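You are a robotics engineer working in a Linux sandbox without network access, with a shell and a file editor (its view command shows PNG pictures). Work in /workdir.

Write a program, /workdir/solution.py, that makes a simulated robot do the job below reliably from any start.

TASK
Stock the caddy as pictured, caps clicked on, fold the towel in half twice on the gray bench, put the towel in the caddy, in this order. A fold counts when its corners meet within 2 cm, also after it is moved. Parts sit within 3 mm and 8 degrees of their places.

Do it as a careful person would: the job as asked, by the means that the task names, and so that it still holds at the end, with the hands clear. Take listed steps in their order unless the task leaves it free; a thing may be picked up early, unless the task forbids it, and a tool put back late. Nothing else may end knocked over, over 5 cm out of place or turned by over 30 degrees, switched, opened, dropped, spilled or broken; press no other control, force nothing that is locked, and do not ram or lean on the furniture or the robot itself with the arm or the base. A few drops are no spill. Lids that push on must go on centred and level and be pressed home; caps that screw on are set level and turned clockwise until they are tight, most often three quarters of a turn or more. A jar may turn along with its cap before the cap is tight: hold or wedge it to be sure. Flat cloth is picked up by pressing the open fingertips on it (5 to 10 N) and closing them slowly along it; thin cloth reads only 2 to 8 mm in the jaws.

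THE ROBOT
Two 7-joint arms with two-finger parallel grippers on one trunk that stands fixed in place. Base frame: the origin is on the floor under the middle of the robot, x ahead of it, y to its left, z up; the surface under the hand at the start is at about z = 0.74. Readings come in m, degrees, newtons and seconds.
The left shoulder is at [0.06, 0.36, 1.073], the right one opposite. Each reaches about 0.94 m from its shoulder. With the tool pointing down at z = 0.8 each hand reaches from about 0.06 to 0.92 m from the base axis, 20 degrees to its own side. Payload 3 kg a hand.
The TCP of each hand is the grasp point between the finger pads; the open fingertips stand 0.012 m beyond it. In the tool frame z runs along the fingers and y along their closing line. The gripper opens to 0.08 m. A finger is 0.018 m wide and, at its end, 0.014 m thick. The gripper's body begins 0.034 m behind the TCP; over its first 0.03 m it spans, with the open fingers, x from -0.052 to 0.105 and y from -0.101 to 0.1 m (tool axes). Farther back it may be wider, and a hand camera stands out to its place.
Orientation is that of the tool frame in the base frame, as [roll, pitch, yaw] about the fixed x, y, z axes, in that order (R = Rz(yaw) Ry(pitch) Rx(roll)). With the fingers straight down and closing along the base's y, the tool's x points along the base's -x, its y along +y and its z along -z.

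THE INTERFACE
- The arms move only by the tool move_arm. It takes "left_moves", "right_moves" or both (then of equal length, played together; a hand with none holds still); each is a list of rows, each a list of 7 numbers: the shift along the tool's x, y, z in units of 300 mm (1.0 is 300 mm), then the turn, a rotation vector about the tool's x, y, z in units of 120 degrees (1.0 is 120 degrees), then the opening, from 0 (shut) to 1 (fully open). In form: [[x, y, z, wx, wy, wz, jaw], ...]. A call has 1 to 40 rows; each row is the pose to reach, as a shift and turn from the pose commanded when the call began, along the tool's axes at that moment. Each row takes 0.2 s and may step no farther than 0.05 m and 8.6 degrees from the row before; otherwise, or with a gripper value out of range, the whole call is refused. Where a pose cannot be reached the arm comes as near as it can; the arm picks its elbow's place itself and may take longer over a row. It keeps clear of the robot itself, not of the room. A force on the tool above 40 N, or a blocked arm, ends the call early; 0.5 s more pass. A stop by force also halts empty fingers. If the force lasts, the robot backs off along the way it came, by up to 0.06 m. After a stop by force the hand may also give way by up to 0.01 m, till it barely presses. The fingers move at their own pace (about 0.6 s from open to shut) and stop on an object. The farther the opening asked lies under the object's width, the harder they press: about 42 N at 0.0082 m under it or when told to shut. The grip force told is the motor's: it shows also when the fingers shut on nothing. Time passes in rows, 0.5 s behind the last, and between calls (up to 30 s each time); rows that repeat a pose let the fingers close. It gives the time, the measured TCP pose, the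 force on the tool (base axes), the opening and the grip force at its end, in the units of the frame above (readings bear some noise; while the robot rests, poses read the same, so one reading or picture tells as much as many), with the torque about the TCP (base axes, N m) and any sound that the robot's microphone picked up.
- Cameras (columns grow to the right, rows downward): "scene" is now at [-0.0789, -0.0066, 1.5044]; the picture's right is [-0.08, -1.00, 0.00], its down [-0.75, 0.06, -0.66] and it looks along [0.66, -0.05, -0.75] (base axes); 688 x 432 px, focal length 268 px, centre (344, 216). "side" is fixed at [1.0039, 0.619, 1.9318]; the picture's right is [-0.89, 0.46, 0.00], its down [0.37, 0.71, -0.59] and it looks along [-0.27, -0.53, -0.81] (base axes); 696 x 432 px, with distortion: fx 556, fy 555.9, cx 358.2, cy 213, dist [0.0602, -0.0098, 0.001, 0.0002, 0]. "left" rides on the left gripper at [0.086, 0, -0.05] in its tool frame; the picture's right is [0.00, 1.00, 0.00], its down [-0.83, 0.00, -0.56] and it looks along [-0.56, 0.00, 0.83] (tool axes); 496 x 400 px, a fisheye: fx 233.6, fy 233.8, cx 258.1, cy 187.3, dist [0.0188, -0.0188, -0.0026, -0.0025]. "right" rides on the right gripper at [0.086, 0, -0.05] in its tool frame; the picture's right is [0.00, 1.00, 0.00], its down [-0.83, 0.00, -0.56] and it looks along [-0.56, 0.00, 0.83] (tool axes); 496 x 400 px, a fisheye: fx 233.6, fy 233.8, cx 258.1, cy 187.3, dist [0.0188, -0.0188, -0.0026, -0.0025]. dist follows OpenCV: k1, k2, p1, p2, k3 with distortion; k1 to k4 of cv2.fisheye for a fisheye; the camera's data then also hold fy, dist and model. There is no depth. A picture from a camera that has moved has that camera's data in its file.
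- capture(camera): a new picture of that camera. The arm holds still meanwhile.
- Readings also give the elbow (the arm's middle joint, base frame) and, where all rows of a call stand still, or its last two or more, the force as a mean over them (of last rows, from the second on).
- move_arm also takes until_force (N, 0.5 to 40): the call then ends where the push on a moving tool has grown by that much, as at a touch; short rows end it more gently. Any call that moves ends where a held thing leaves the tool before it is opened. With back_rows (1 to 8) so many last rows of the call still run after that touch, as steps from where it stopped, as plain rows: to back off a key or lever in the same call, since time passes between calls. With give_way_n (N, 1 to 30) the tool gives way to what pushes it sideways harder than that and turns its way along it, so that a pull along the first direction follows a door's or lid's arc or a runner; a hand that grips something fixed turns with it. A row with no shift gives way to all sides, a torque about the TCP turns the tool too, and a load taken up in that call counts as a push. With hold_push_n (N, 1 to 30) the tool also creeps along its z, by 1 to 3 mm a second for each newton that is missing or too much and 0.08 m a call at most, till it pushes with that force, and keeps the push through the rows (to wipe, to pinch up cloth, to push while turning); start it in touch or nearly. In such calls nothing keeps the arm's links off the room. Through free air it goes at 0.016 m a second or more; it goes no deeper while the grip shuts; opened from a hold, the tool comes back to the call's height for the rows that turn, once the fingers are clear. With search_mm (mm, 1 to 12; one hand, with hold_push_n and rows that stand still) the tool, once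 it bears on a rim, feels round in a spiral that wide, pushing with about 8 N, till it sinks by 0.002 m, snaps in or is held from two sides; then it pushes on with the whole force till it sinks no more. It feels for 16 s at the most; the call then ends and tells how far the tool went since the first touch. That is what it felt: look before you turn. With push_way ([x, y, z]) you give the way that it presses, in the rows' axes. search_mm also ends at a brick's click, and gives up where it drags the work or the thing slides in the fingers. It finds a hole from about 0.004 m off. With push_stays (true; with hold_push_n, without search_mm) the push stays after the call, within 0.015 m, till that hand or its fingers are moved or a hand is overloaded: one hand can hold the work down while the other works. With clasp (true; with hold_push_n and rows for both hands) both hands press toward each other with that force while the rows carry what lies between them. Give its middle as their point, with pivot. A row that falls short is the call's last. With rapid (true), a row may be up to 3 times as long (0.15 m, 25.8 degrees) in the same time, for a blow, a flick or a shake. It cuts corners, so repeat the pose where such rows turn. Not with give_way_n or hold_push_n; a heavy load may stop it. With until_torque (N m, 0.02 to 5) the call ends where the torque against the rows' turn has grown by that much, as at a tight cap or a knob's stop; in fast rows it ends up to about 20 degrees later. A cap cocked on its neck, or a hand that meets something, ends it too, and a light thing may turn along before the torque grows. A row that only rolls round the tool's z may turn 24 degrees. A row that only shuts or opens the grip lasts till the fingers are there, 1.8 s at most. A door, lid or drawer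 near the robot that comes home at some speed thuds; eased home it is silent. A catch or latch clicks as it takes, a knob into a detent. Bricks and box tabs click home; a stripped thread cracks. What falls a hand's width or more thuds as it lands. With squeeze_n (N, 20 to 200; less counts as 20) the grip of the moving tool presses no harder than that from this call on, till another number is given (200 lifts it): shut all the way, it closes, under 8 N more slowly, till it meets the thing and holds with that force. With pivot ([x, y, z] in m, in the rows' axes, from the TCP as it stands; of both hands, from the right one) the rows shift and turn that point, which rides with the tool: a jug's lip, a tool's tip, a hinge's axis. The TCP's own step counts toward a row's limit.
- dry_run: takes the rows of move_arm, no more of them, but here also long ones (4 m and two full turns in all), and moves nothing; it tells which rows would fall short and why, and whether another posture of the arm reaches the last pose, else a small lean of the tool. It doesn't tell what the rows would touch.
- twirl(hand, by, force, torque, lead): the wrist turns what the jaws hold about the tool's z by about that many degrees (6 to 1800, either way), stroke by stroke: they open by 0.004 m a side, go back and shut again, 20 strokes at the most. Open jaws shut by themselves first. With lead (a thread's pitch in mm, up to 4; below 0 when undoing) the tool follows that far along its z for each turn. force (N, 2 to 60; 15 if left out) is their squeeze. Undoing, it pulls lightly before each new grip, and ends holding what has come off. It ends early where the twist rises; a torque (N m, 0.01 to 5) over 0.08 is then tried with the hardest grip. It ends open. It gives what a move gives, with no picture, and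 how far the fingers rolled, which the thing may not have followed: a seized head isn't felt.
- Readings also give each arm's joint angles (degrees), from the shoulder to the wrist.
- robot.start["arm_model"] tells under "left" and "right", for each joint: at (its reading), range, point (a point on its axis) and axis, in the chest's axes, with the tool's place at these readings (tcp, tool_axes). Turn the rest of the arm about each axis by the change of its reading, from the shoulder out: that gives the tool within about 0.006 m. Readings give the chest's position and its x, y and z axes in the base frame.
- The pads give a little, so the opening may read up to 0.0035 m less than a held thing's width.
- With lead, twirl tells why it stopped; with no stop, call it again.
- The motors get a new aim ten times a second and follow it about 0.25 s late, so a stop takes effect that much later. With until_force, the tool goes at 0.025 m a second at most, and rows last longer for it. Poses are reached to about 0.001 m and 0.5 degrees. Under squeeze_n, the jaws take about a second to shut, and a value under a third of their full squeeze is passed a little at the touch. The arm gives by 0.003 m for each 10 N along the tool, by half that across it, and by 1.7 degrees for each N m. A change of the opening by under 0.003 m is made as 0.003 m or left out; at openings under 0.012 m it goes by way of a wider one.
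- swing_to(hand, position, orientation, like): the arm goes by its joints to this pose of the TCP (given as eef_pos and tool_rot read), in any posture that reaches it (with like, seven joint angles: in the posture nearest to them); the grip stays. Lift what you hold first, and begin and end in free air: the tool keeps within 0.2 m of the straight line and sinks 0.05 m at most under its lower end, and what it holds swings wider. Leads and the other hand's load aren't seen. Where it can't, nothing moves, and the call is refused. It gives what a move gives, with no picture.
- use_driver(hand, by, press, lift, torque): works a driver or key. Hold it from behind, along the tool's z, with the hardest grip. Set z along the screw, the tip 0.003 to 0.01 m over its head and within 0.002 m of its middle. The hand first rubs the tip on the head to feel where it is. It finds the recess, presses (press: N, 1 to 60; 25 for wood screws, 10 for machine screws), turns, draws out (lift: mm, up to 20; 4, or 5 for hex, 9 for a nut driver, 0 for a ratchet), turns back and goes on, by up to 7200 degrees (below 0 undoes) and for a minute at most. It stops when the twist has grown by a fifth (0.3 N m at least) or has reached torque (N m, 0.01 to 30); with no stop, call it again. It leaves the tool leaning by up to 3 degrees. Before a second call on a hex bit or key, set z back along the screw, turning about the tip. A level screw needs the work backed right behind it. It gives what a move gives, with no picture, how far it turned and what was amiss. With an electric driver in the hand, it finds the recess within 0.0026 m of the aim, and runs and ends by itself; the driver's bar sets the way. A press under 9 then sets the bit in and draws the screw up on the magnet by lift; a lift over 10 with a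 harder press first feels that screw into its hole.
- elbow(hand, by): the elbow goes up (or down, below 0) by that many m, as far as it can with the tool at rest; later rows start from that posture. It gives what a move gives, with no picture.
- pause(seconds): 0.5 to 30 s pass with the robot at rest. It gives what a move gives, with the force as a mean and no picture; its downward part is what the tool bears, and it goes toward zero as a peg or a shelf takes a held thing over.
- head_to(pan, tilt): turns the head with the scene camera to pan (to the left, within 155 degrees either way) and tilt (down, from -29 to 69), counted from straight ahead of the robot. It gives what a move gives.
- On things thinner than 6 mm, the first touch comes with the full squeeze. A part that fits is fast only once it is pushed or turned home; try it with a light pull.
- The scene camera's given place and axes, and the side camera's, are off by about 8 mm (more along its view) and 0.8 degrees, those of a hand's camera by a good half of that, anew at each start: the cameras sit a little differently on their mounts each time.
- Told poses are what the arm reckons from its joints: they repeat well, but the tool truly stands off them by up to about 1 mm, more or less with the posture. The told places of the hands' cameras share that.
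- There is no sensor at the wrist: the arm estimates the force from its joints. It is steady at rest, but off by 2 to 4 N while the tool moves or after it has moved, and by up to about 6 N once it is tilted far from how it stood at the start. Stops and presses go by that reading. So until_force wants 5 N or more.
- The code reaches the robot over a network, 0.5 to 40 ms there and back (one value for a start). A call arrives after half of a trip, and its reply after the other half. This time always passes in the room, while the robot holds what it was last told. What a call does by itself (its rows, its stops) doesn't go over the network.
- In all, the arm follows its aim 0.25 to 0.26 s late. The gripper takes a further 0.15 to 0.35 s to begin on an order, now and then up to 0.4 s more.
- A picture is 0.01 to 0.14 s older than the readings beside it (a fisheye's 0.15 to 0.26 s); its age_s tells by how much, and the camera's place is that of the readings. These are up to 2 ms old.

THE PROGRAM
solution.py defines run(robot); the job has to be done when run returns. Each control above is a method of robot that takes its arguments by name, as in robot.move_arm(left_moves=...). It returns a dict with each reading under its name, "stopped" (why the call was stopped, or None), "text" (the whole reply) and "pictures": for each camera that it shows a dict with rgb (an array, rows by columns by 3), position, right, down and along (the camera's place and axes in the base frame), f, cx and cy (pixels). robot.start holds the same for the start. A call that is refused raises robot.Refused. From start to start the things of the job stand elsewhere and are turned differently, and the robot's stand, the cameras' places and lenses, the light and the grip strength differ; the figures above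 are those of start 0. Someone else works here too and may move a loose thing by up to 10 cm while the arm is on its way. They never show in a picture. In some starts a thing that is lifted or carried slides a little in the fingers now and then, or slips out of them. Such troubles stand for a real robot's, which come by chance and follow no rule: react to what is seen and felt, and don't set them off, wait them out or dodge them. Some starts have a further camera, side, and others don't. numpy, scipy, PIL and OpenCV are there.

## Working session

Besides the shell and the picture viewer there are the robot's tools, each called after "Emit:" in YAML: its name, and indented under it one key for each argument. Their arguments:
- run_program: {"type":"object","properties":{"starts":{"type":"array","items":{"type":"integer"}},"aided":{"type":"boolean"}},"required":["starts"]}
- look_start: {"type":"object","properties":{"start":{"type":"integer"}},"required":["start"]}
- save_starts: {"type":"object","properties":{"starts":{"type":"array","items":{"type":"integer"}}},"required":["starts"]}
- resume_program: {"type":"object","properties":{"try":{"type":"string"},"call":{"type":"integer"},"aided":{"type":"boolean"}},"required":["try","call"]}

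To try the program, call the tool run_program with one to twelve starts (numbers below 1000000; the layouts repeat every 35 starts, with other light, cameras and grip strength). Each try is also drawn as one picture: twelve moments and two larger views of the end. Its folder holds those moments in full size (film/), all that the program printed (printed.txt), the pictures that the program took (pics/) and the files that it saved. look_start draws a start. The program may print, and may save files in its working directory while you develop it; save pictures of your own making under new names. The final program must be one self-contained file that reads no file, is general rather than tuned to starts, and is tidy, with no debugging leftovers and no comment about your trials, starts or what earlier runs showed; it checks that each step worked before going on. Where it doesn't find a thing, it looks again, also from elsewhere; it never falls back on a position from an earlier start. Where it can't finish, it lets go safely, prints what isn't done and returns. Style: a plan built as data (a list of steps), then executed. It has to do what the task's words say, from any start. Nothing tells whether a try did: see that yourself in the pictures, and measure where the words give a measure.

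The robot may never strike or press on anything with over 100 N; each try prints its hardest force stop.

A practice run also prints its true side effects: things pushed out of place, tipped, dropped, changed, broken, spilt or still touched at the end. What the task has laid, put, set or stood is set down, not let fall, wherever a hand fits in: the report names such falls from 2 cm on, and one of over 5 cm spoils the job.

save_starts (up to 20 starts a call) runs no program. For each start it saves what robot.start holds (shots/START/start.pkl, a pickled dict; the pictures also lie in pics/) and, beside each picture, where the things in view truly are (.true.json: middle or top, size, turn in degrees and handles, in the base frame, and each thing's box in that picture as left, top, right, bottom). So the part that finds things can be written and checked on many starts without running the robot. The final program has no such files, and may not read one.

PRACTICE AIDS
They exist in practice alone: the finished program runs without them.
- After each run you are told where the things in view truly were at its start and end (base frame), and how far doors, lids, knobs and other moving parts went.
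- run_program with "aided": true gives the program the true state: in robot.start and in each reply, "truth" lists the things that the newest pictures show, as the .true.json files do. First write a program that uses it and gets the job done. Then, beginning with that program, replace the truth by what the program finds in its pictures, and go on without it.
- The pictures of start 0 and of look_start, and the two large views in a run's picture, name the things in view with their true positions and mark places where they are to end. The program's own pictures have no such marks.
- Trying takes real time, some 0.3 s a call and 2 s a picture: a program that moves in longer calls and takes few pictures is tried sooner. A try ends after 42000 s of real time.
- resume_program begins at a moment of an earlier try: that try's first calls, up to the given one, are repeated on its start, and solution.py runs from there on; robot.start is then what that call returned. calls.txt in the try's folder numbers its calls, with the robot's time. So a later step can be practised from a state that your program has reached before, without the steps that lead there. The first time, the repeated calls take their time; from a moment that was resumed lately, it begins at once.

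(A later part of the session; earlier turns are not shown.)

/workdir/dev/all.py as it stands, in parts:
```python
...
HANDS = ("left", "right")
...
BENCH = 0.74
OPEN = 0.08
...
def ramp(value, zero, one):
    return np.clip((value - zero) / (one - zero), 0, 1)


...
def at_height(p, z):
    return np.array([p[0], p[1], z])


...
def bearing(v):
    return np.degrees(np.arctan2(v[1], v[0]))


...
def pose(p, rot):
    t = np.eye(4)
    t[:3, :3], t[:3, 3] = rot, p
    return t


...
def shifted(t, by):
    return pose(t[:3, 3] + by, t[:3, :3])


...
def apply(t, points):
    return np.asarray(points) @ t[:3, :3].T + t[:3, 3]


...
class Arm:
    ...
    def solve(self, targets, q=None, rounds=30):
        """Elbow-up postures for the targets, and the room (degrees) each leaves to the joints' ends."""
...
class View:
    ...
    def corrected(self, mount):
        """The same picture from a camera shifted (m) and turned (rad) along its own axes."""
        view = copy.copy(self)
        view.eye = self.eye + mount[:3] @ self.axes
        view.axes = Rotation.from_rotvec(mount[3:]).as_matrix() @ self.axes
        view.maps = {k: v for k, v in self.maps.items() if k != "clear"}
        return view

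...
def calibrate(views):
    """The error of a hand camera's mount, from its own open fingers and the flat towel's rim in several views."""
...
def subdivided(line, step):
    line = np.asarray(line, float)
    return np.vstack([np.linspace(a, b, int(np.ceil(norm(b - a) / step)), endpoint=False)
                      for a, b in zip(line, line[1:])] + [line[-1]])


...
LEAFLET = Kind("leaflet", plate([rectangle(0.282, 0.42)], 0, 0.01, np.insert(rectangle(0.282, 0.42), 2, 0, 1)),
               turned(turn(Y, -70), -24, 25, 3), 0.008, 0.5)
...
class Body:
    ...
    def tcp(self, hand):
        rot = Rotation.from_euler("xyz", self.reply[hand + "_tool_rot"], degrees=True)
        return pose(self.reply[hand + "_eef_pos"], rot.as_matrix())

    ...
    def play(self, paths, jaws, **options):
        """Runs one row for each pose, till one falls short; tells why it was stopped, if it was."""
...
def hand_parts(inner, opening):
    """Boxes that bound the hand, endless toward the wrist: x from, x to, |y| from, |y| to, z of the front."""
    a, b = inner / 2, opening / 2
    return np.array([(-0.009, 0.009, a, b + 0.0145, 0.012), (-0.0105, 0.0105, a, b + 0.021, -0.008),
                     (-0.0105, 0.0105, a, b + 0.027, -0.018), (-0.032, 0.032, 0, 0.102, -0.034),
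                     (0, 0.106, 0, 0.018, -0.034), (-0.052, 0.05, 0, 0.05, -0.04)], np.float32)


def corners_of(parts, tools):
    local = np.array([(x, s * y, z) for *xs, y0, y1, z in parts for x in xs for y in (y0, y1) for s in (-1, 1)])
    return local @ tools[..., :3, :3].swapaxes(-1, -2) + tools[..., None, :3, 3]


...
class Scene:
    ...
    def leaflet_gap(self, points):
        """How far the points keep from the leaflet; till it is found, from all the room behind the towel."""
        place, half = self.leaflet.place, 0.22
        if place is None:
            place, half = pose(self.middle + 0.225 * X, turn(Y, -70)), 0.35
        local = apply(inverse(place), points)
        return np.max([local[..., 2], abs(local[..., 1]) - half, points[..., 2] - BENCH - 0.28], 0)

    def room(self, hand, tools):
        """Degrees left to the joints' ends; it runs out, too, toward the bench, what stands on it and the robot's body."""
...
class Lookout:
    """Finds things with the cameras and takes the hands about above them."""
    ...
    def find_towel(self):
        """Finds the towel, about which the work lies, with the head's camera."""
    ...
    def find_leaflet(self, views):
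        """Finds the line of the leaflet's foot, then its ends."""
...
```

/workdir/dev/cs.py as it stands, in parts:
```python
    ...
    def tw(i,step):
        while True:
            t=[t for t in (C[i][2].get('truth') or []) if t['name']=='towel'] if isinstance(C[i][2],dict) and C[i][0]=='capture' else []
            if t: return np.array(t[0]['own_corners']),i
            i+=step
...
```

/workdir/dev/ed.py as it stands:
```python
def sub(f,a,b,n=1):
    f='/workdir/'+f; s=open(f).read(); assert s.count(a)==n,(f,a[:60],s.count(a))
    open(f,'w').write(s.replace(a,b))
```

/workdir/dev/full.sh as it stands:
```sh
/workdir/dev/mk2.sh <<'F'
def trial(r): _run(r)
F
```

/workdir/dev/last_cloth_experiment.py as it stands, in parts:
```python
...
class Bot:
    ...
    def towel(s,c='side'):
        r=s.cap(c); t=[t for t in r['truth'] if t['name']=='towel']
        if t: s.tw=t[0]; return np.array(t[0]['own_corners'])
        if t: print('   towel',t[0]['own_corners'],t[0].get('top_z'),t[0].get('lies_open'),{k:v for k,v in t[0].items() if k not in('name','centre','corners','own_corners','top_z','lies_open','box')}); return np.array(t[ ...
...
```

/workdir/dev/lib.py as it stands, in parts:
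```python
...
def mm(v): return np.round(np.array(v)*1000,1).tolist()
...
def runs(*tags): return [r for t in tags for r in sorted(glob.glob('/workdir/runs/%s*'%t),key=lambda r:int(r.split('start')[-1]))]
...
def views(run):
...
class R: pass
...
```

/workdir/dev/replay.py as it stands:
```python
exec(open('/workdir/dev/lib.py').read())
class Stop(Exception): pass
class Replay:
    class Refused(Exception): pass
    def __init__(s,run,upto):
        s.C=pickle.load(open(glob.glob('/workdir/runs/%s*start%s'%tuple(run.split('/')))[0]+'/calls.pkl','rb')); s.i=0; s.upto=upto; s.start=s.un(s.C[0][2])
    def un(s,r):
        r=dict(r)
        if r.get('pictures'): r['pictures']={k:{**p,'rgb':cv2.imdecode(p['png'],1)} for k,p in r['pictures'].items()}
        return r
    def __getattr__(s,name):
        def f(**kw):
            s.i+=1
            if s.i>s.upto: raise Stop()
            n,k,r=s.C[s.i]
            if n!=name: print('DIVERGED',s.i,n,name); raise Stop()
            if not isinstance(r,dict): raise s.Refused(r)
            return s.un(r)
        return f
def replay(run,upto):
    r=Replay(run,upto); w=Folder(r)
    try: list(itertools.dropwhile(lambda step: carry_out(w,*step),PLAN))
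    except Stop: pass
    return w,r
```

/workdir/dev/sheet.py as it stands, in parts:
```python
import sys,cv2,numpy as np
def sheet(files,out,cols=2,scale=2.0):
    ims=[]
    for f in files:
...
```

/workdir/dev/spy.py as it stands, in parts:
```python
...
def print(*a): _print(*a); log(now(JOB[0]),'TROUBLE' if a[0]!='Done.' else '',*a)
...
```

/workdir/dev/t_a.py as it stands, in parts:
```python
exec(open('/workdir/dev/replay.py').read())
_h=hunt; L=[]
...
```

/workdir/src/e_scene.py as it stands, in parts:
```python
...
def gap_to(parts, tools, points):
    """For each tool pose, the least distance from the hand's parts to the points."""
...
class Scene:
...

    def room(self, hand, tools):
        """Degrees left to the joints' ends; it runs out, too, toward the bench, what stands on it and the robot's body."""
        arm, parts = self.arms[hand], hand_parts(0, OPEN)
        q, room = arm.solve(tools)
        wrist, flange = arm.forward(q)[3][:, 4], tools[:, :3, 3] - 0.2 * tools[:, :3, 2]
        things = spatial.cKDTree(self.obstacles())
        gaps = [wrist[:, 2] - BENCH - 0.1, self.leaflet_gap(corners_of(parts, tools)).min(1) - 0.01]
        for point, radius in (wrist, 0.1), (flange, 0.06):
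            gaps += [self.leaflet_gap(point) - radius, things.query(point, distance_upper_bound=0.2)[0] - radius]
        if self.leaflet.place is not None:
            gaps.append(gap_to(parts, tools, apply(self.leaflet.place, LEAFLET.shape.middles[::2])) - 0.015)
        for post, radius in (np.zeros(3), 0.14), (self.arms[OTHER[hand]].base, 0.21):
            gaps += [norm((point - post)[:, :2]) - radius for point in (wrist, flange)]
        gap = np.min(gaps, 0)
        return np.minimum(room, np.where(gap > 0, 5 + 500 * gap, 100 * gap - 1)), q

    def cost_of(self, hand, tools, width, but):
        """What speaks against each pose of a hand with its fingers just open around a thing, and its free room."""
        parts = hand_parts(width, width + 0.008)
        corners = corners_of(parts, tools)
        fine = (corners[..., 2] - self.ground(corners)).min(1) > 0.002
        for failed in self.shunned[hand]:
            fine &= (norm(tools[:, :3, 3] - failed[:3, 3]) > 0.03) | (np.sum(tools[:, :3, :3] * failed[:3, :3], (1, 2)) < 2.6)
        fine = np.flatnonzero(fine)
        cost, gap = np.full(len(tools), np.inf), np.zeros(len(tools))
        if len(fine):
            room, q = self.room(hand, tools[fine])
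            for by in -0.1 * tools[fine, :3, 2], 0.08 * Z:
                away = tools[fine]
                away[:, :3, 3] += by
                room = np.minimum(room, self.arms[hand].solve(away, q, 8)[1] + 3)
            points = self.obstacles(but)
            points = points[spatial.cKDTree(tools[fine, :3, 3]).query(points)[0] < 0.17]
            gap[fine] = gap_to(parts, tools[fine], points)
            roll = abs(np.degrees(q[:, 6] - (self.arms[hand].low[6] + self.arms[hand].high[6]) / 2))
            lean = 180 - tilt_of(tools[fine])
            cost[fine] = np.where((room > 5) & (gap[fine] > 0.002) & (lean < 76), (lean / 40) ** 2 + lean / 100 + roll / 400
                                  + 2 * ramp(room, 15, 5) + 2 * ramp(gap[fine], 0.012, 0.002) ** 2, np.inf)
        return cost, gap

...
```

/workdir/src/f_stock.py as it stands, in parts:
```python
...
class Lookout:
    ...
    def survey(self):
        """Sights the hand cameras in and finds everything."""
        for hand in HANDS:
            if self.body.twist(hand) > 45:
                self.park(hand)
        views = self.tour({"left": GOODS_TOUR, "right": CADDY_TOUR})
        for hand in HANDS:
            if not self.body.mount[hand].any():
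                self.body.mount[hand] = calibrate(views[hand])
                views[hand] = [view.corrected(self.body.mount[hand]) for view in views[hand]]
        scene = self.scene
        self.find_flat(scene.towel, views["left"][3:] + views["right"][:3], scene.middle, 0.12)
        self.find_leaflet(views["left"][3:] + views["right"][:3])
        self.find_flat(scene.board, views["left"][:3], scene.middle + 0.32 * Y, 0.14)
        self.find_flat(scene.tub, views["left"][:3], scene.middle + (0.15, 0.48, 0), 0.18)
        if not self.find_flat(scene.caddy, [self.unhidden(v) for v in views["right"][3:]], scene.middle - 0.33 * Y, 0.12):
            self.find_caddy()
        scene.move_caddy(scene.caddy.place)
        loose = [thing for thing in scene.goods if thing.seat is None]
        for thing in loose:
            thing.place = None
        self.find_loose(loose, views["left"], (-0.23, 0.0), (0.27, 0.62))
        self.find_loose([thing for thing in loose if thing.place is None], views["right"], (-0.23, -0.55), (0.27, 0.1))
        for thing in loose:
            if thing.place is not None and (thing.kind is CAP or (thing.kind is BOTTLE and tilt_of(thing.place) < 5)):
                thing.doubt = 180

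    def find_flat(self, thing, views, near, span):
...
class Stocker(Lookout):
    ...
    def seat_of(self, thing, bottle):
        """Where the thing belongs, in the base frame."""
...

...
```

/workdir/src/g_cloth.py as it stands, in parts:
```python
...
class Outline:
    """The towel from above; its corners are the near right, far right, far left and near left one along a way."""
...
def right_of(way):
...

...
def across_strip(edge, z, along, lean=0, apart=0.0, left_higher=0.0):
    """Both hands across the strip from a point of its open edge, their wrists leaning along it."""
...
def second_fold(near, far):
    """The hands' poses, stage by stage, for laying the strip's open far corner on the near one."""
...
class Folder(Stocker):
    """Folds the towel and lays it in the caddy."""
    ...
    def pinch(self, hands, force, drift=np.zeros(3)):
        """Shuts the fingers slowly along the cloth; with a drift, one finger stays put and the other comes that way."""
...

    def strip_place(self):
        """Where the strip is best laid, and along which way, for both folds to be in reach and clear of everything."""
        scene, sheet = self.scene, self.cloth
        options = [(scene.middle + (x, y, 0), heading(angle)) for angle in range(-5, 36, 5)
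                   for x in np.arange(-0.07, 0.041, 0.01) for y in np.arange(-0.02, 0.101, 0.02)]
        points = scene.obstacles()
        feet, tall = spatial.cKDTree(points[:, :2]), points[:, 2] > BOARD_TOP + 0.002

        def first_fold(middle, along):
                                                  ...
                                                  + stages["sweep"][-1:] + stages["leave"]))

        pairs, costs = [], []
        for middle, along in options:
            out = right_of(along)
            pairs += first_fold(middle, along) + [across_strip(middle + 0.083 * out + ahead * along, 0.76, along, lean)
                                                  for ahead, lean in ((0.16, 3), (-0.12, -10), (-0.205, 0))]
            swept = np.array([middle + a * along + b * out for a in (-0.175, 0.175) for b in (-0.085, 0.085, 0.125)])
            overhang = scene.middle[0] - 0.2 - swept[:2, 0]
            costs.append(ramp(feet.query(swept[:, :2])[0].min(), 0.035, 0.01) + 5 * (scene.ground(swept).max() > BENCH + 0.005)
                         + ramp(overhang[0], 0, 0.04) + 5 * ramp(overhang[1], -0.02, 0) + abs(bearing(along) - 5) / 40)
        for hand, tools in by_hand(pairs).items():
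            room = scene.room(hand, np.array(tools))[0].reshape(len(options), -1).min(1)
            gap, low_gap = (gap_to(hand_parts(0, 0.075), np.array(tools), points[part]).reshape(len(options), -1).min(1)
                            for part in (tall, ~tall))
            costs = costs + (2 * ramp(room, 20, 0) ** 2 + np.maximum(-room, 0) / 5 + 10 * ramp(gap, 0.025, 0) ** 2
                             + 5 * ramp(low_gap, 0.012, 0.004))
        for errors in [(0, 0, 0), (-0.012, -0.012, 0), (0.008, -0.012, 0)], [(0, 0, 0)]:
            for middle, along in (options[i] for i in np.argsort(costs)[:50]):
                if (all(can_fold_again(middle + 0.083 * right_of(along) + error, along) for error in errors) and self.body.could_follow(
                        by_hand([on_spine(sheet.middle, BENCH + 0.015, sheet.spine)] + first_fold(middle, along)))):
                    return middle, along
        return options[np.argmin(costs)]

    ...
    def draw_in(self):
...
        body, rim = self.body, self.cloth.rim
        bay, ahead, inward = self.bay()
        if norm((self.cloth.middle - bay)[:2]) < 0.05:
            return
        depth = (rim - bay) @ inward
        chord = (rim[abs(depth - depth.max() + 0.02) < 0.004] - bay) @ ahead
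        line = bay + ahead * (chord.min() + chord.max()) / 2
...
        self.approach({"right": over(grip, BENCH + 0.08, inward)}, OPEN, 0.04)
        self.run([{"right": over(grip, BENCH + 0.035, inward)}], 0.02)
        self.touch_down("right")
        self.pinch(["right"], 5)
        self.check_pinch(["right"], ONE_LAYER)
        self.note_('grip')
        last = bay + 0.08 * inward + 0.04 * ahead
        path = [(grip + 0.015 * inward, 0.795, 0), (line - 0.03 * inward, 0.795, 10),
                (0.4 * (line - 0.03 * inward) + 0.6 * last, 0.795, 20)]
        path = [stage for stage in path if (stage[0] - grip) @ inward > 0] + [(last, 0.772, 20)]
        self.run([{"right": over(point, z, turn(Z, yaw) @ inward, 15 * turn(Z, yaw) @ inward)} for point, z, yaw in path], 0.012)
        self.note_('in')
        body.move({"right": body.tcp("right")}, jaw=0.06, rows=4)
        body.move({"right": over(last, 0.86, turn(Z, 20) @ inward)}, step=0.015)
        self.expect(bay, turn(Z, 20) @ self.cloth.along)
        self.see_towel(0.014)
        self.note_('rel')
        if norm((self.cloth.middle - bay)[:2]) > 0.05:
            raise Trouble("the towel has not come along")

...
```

View /workdir/dev/a.png

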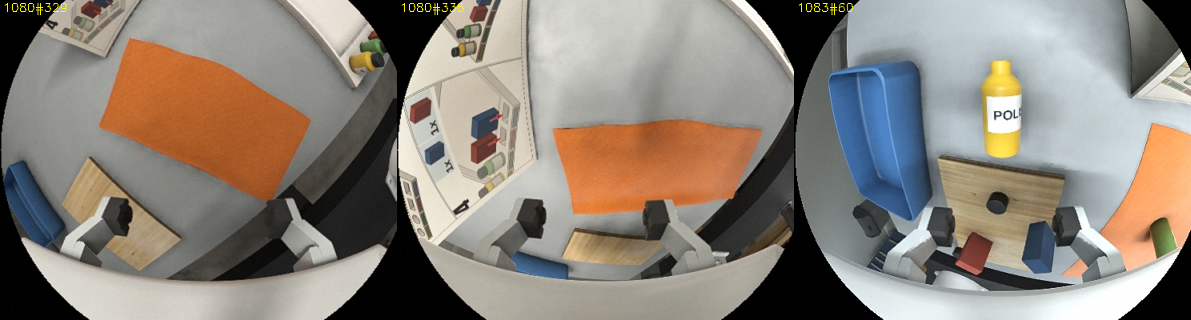

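```bash
cd /workdir && cat > dev/lf.py <<'E'
exec(open('/workdir/dev/lib.py').read())
for run in runs(*sys.argv[1:]):
    V,C=views(run); 
    T=[t for c in C[:60] if isinstance(c[2],dict) for t in c[2].get('truth') or [] if 'leaflet' in t['name']]
    r=R(); r.start=C[0][2]; j=Lookout(r); S=j.scene
    tw=[t for t in C[0][2]['truth'] if t['name']=='towel'][0]; S.middle=at_height(np.round(tw['centre'],2),BENCH)
    W={h:[v for v in V if v.hand==h][:6] for h in HANDS}
    for h in HANDS: m=calibrate(W[h]); W[h]=[v.corrected(m) for v in W[h]]
    j.find_leaflet(W['left'][3:]+W['right'][:3]); P=S.leaflet.place
    print(run[-9:],'true',(T[0]['centre'],T[0]['yaw']+90) if T else None,'found',None if P is None else (mm(P[:3,3]),round(bearing(P[:3,1])-90)),flush=True)
E
python3 dev/lf.py 061_start1080 061_start1083 061_start1071; cat > dev/t.py <<'E'
exec(open('/workdir/dev/replay.py').read())
w,r=replay('061/1080',319); S=w.scene
print(S.leaflet.place, S.middle)
st=second_fold(*w.cloth.corners[:2])
for k in 'hover','descend':
    for p in st[k]:
        print(k,{h:(S.room(h,t[None])[0].round(1).tolist(),mm(S.leaflet_gap(corners_of(hand_parts(0,OPEN),t)).min())) for h,t in p.items()})
E
python3 dev/t.py
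```

```text
start1080 true ([0.846, -0.159, 0.873], 19.0) found ([805.6, -172.4, 872.7], 19)
start1083 true ([0.79, -0.052, 0.873], 11.0) found ([749.4, -59.9, 873.0], 12)
start1071 true ([0.855, -0.105, 0.873], -7.0) found ([815.5, -99.4, 872.9], -7)
[[ 0.3301 -0.3256 -0.886   0.8056]
 [ 0.1128  0.9455 -0.3055 -0.1724]
 [ 0.9372  0.0009  0.3489  0.8727]
 [ 0.      0.      0.      1.    ]] [ 0.54 -0.06  0.74]
hover {'right': ([14.0], 27.9), 'left': ([48.5], 97.0)}
descend {'right': ([-4.0], -20.5), 'left': ([23.2], 46.4)}
descend {'right': ([-6.4], -44.4), 'left': ([15.4], 30.8)}
```

```bash
cd /workdir && cat > dev/t.py <<'E'
exec(open('/workdir/dev/replay.py').read())
out=[]
for run in runs('059','060','061'):
    tag=run.split('/')[-1].replace('_start','/')
    r=Replay(tag,1); w=Folder(r)
    try: w.find_towel()
    except Stop: print('x',tag); continue
    tw=[t for t in r.C[0][2]['truth'] if t['name']=='towel'][0]
    out.append(mm((w.scene.middle-tw['centre'])[:2]))
print(np.array(out).T.round().astype(int).tolist())
E
python3 dev/t.py; grep -c "towel \[3[0-9.]*, 3" runs/059*/log.txt runs/06*/log.txt | sed 's/runs.//; s/_start/:/; s/.log.txt//' | tr '\n' ' '
```

```text
[[-7, 33, -7, -17, 3, 3, 13, 3, -17, -7, -7, 13, 3, -17, 23, -7, 23, 3, 3, 13, 13, 13, 23, -7, 33, 23, 13, 13, 13, 3, 13, 13, 23, 13, 13, 23], [0, 11, 0, 10, 10, 10, 10, 20, 10, 10, 10, -10, 10, 10, 0, 20, 0, 10, 11, 0, 1, 0, -10, 0, 11, 10, 0, -20, 21, 10, 0, 11, 11, 10, 0, 11]]
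059:0:2 059:12:1 059:13:1 059:22:1 059:23:1 059:24:1 059:25:1 059:28:1 059:3:2 059:33:1 059:34:1 059:8:1 060:10:1 060:11:1 060:14:1 060:15:1 060:16:1 060:17:1 060:2:1 060:20:1 060:4:1 060:5:2 060:6:1 060:9:2 061:1051:2 061:1057:1 061:1068:1 061:1069:1 061:1071:1 061:1076:1 061:1077:1 061:1079:1 061:1080:4 061:1081:1 061:1082:1 061:1083:1 
```

```bash
cd /workdir && python3 - <<'E'
exec(open('/workdir/dev/ed.py').read())
sub('src/e_scene.py','''    def room(self, hand, tools):''','''    def leaflet_room(self, tools):
        """How far the open hand keeps from the leaflet at each pose."""
        parts = hand_parts(0, OPEN)
        gap = self.leaflet_gap(corners_of(parts, tools)).min(1)
        if self.leaflet.place is None:
            return gap
        return np.minimum(gap, gap_to(parts, tools, apply(self.leaflet.place, LEAFLET.shape.middles[::2])) - 0.005)

    def room(self, hand, tools):''',1)
sub('src/e_scene.py',"        arm, parts = self.arms[hand], hand_parts(0, OPEN)\n        q, room = arm.solve(tools)\n        wrist","        arm = self.arms[hand]\n        q, room = arm.solve(tools)\n        wrist",1)
sub('src/e_scene.py',"self.leaflet_gap(corners_of(parts, tools)).min(1) - 0.01]","self.leaflet_room(tools) - 0.01]",1)
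sub('src/e_scene.py','''        if self.leaflet.place is not None:
            gaps.append(gap_to(parts, tools, apply(self.leaflet.place, LEAFLET.shape.middles[::2])) - 0.015)
''','',1)
sub('src/e_scene.py',".min(1) > 0.002\n",".min(1) > 0.002 + 0.012 * abs(tools[:, 2, 1])\n",1)
sub('src/g_cloth.py','''                             + 5 * ramp(low_gap, 0.012, 0.004))''','''                             + 5 * ramp(low_gap, 0.012, 0.004) + np.maximum(0.012 - behind, 0) * 500)''',1)
sub('src/g_cloth.py','''            room = scene.room(hand, np.array(tools))[0].reshape(len(options), -1).min(1)
            gap, low_gap = (gap_to(hand_parts(0, 0.075), np.array(tools), points[part]).reshape(len(options), -1).min(1)
                            for part in (tall, ~tall))
''','''            tools = np.array(tools)
            gaps = [gap_to(hand_parts(0, 0.075), tools, points[part]) for part in (tall, ~tall)]
            room, behind, gap, low_gap = np.reshape([scene.room(hand, tools)[0], scene.leaflet_room(tools), *gaps],
                                                    (4, len(options), -1)).min(2)
''',1)
sub('src/f_stock.py','''        self.find_flat(scene.towel, views["left"][3:] + views["right"][:3], scene.middle, 0.12)
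''','''        if self.find_flat(scene.towel, views["left"][3:] + views["right"][:3], scene.middle, 0.12) and scene.caddy.place is None:
            scene.middle = at_height(scene.towel.place[:3, 3], BENCH)
''',1)
E
cat > dev/sp.py <<'E'
exec(open('/workdir/dev/replay.py').read())
for run in runs(*sys.argv[1:]):
    tag=run.split('/')[-1].replace('_start','/'); r=Replay(tag,40); w=Folder(r)
    try: w.find_towel(); 
    except Stop: pass
    # replay the survey's pictures without moving
    V,C=views(run); W={h:[v for v in V if v.hand==h][:6] for h in HANDS}
    w.tour=lambda t:W; w.survey(); S=w.scene
    tw=[t for t in C[0][2]['truth'] if t['name']=='towel'][0]
    for t,b in zip(S.goods,(None,None,S.goods[0],S.goods[1],None,None)): t.place=w.seat_of(t,b)
    c=np.array(tw['own_corners']); w.cloth=Outline(subdivided(np.vstack([c,c[:1]]),.003),X)
    seen=[]
    def cf(paths):
        f=sys._getframe(1)
        while f.f_code.co_name!='strip_place': f=f.f_back
        seen.append((f.f_locals['options'],f.f_locals['costs'])); return True
    w.body.could_follow=cf; m,a=w.strip_place(); O,K=seen[0]; s=''
    for i in np.argsort(K)[[0,10,49]]:
        m,a=O[i]; T=across_strip(m+.083*right_of(a)+.155*a,.755,a,3)
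        s+=' | %s@%.0f c%.1f L%.0f'%(np.round((m-S.middle)[:2]*1000).astype(int).tolist(),bearing(a),K[i],1000*min(S.leaflet_room(t[None])[0] for t in T.values()))
    print(int(tag.split('/')[1])%35,'mid e',np.round((S.middle-tw['centre'])[:2]*1000).astype(int).tolist(),'' if S.leaflet.place is not None else 'NOLEAF',s.replace(', ',','),flush=True)
E
python3 dev/sp.py 061 059 060
```

```text
1 mid e [3, -3] NOLEAF  | [-60,20]@25 c4.0 L26 | [-40,60]@0 c6.9 L21 | [-50,80]@35 c9.2 L25
7 mid e [4, -2]   | [-10,80]@5 c0.2 L30 | [-20,20]@15 c0.9 L33 | [-50,20]@25 c3.6 L60
18 mid e [3, -4]   | [0,80]@5 c0.4 L32 | [10,80]@5 c0.7 L23 | [-10,0]@5 c1.5 L32
19 mid e [4, -4]   | [-30,40]@15 c1.2 L34 | [-60,80]@30 c2.6 L50 | [-50,60]@30 c5.0 L43
21 mid e [4, -2]   | [-40,40]@20 c1.4 L33 | [-20,60]@10 c1.6 L15 | [-50,20]@25 c4.0 L44
26 mid e [3, -4]   | [-30,40]@15 c1.4 L25 | [-30,20]@20 c2.2 L25 | [20,100]@35 c4.9 L12
27 mid e [3, -3]   | [-20,100]@10 c0.5 L31 | [0,100]@35 c1.5 L46 | [-40,80]@20 c4.0 L53
29 mid e [3, -3]   | [-60,20]@25 c4.9 L95 | [-50,40]@5 c5.8 L72 | [-70,20]@15 c6.2 L89
30 mid e [4, -3]   | [-70,80]@30 c5.9 L18 | [-60,60]@35 c11.7 L11 | [-70,0]@25 c17.1 L3
31 mid e [4, -3]   | [-10,60]@5 c0.4 L26 | [-10,20]@15 c1.0 L19 | [0,80]@10 c3.4 L13
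32 mid e [4, -2]   | [20,100]@15 c0.5 L32 | [20,60]@25 c0.7 L34 | [30,80]@0 c1.4 L14
33 mid e [3, -2]   | [-40,0]@15 c4.3 L17 | [-30,-20]@10 c7.1 L17 | [-60,40]@5 c9.1 L28
0 mid e [4, -4]   | [-60,20]@25 c4.4 L57 | [-70,80]@-5 c6.2 L77 | [-60,20]@15 c8.5 L56
3 mid e [3, -1]   | [-70,80]@30 c4.5 L45 | [-70,20]@25 c6.9 L63 | [-40,60]@35 c10.1 L22
8 mid e [4, -2]   | [-30,40]@25 c4.4 L20 | [-40,100]@20 c5.7 L17 | [-40,20]@25 c8.2 L34
12 mid e [3, -3]   | [-20,40]@20 c1.3 L30 | [-30,40]@25 c2.9 L34 | [-60,40]@20 c6.4 L65
13 mid e [3, -4]   | [0,100]@35 c2.2 L15 | [-40,80]@20 c4.4 L17 | [-30,20]@10 c9.0 L7
22 mid e [4, -4]   | [0,40]@20 c1.6 L15 | [-20,40]@15 c3.0 L37 | [0,20]@10 c5.4 L27
23 mid e [5, -2]   | [-50,40]@25 c1.9 L42 | [-70,20]@25 c5.1 L62 | [-30,60]@30 c7.0 L17
24 mid e [3, -4]   | [20,100]@15 c0.5 L30 | [20,100]@10 c1.1 L27 | [-10,100]@25 c3.7 L66
25 mid e [4, -3]   | [-10,100]@30 c1.4 L27 | [-10,80]@30 c3.3 L22 | [-20,100]@15 c6.8 L14
28 mid e [4, -3]   | [0,100]@35 c1.5 L24 | [0,80]@35 c2.4 L18 | [-20,100]@10 c5.9 L24
33 mid e [3, -3]   | [-40,0]@15 c4.3 L17 | [-70,80]@30 c7.1 L19 | [-60,40]@30 c9.1 L17
34 mid e [3, -3]   | [-70,20]@25 c7.2 L31 | [-60,40]@30 c9.3 L13 | [-60,80]@30 c13.3 L3
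2 mid e [3, -3]   | [-30,100]@30 c2.9 L15 | [-70,40]@5 c6.3 L40 | [-70,0]@10 c6.7 L42
4 mid e [3, -2]   | [-40,20]@20 c1.6 L27 | [-60,20]@25 c3.4 L41 | [-60,80]@25 c6.4 L23
5 mid e [4, -3]   | [-10,60]@5 c0.0 L38 | [-10,20]@15 c0.4 L38 | [-30,100]@30 c2.2 L38
6 mid e [3, -2]   | [0,100]@35 c1.3 L30 | [-10,80]@30 c3.0 L29 | [-20,100]@20 c6.1 L26
9 mid e [2, -4]   | [-30,0]@15 c1.6 L19 | [-30,40]@10 c3.4 L19 | [-40,60]@-5 c5.9 L22
10 mid e [3, -5]   | [-20,20]@10 c1.0 L22 | [-20,60]@5 c2.5 L24 | [-30,100]@20 c5.1 L16
11 mid e [4, -1]   | [-10,80]@5 c0.4 L25 | [-10,40]@15 c1.1 L19 | [-30,80]@25 c4.4 L52
14 mid e [4, -3]   | [-50,40]@25 c1.7 L30 | [-60,20]@25 c3.5 L37 | [-60,60]@-5 c5.9 L49
15 mid e [3, -2]   | [-20,60]@10 c0.3 L41 | [-10,40]@20 c0.8 L27 | [-30,20]@10 c2.6 L56
Still running in the background as job /tmp/bash_jobs.1000/46b8d6396f9f (pid 17920).
```

```bash
cd /workdir && python3 - <<'E'
exec(open('/workdir/dev/ed.py').read())
sub('src/g_cloth.py',"scene.middle[0] - 0.2 - swept","scene.middle[0] - 0.208 - swept",1)
sub('src/g_cloth.py','''        self.pinch(["right"], 5)
''','''        body.play({"right": [shifted(body.tcp("right"), 0.0008 * Z)] * 12}, [*np.linspace(OPEN, 0.012, 8), 0, 0, 0, 0], squeeze_n=200)
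''',1)
E
sed -n '/def draw_in/,/note_(.grip/p' src/g_cloth.py; dev/full.sh; sleep 45
```

```text
    def draw_in(self):
        """Draws the folded towel by its closed corner over the caddy's rim; each new try takes more of the corner."""
        body, rim = self.body, self.cloth.rim
        bay, ahead, inward = self.bay()
        if norm((self.cloth.middle - bay)[:2]) < 0.05:
            return
        depth = (rim - bay) @ inward
        chord = (rim[abs(depth - depth.max() + 0.02) < 0.004] - bay) @ ahead
        line = bay + ahead * (chord.min() + chord.max()) / 2
        grip = line + (np.sort(depth)[-3] - next(self.bites)) * inward
        self.approach({"right": over(grip, BENCH + 0.08, inward)}, OPEN, 0.04)
        self.run([{"right": over(grip, BENCH + 0.035, inward)}], 0.02)
        self.touch_down("right")
        body.play({"right": [shifted(body.tcp("right"), 0.0008 * Z)] * 12}, [*np.linspace(OPEN, 0.012, 8), 0, 0, 0, 0], squeeze_n=200)
        self.check_pinch(["right"], ONE_LAYER)
        self.note_('grip')
```

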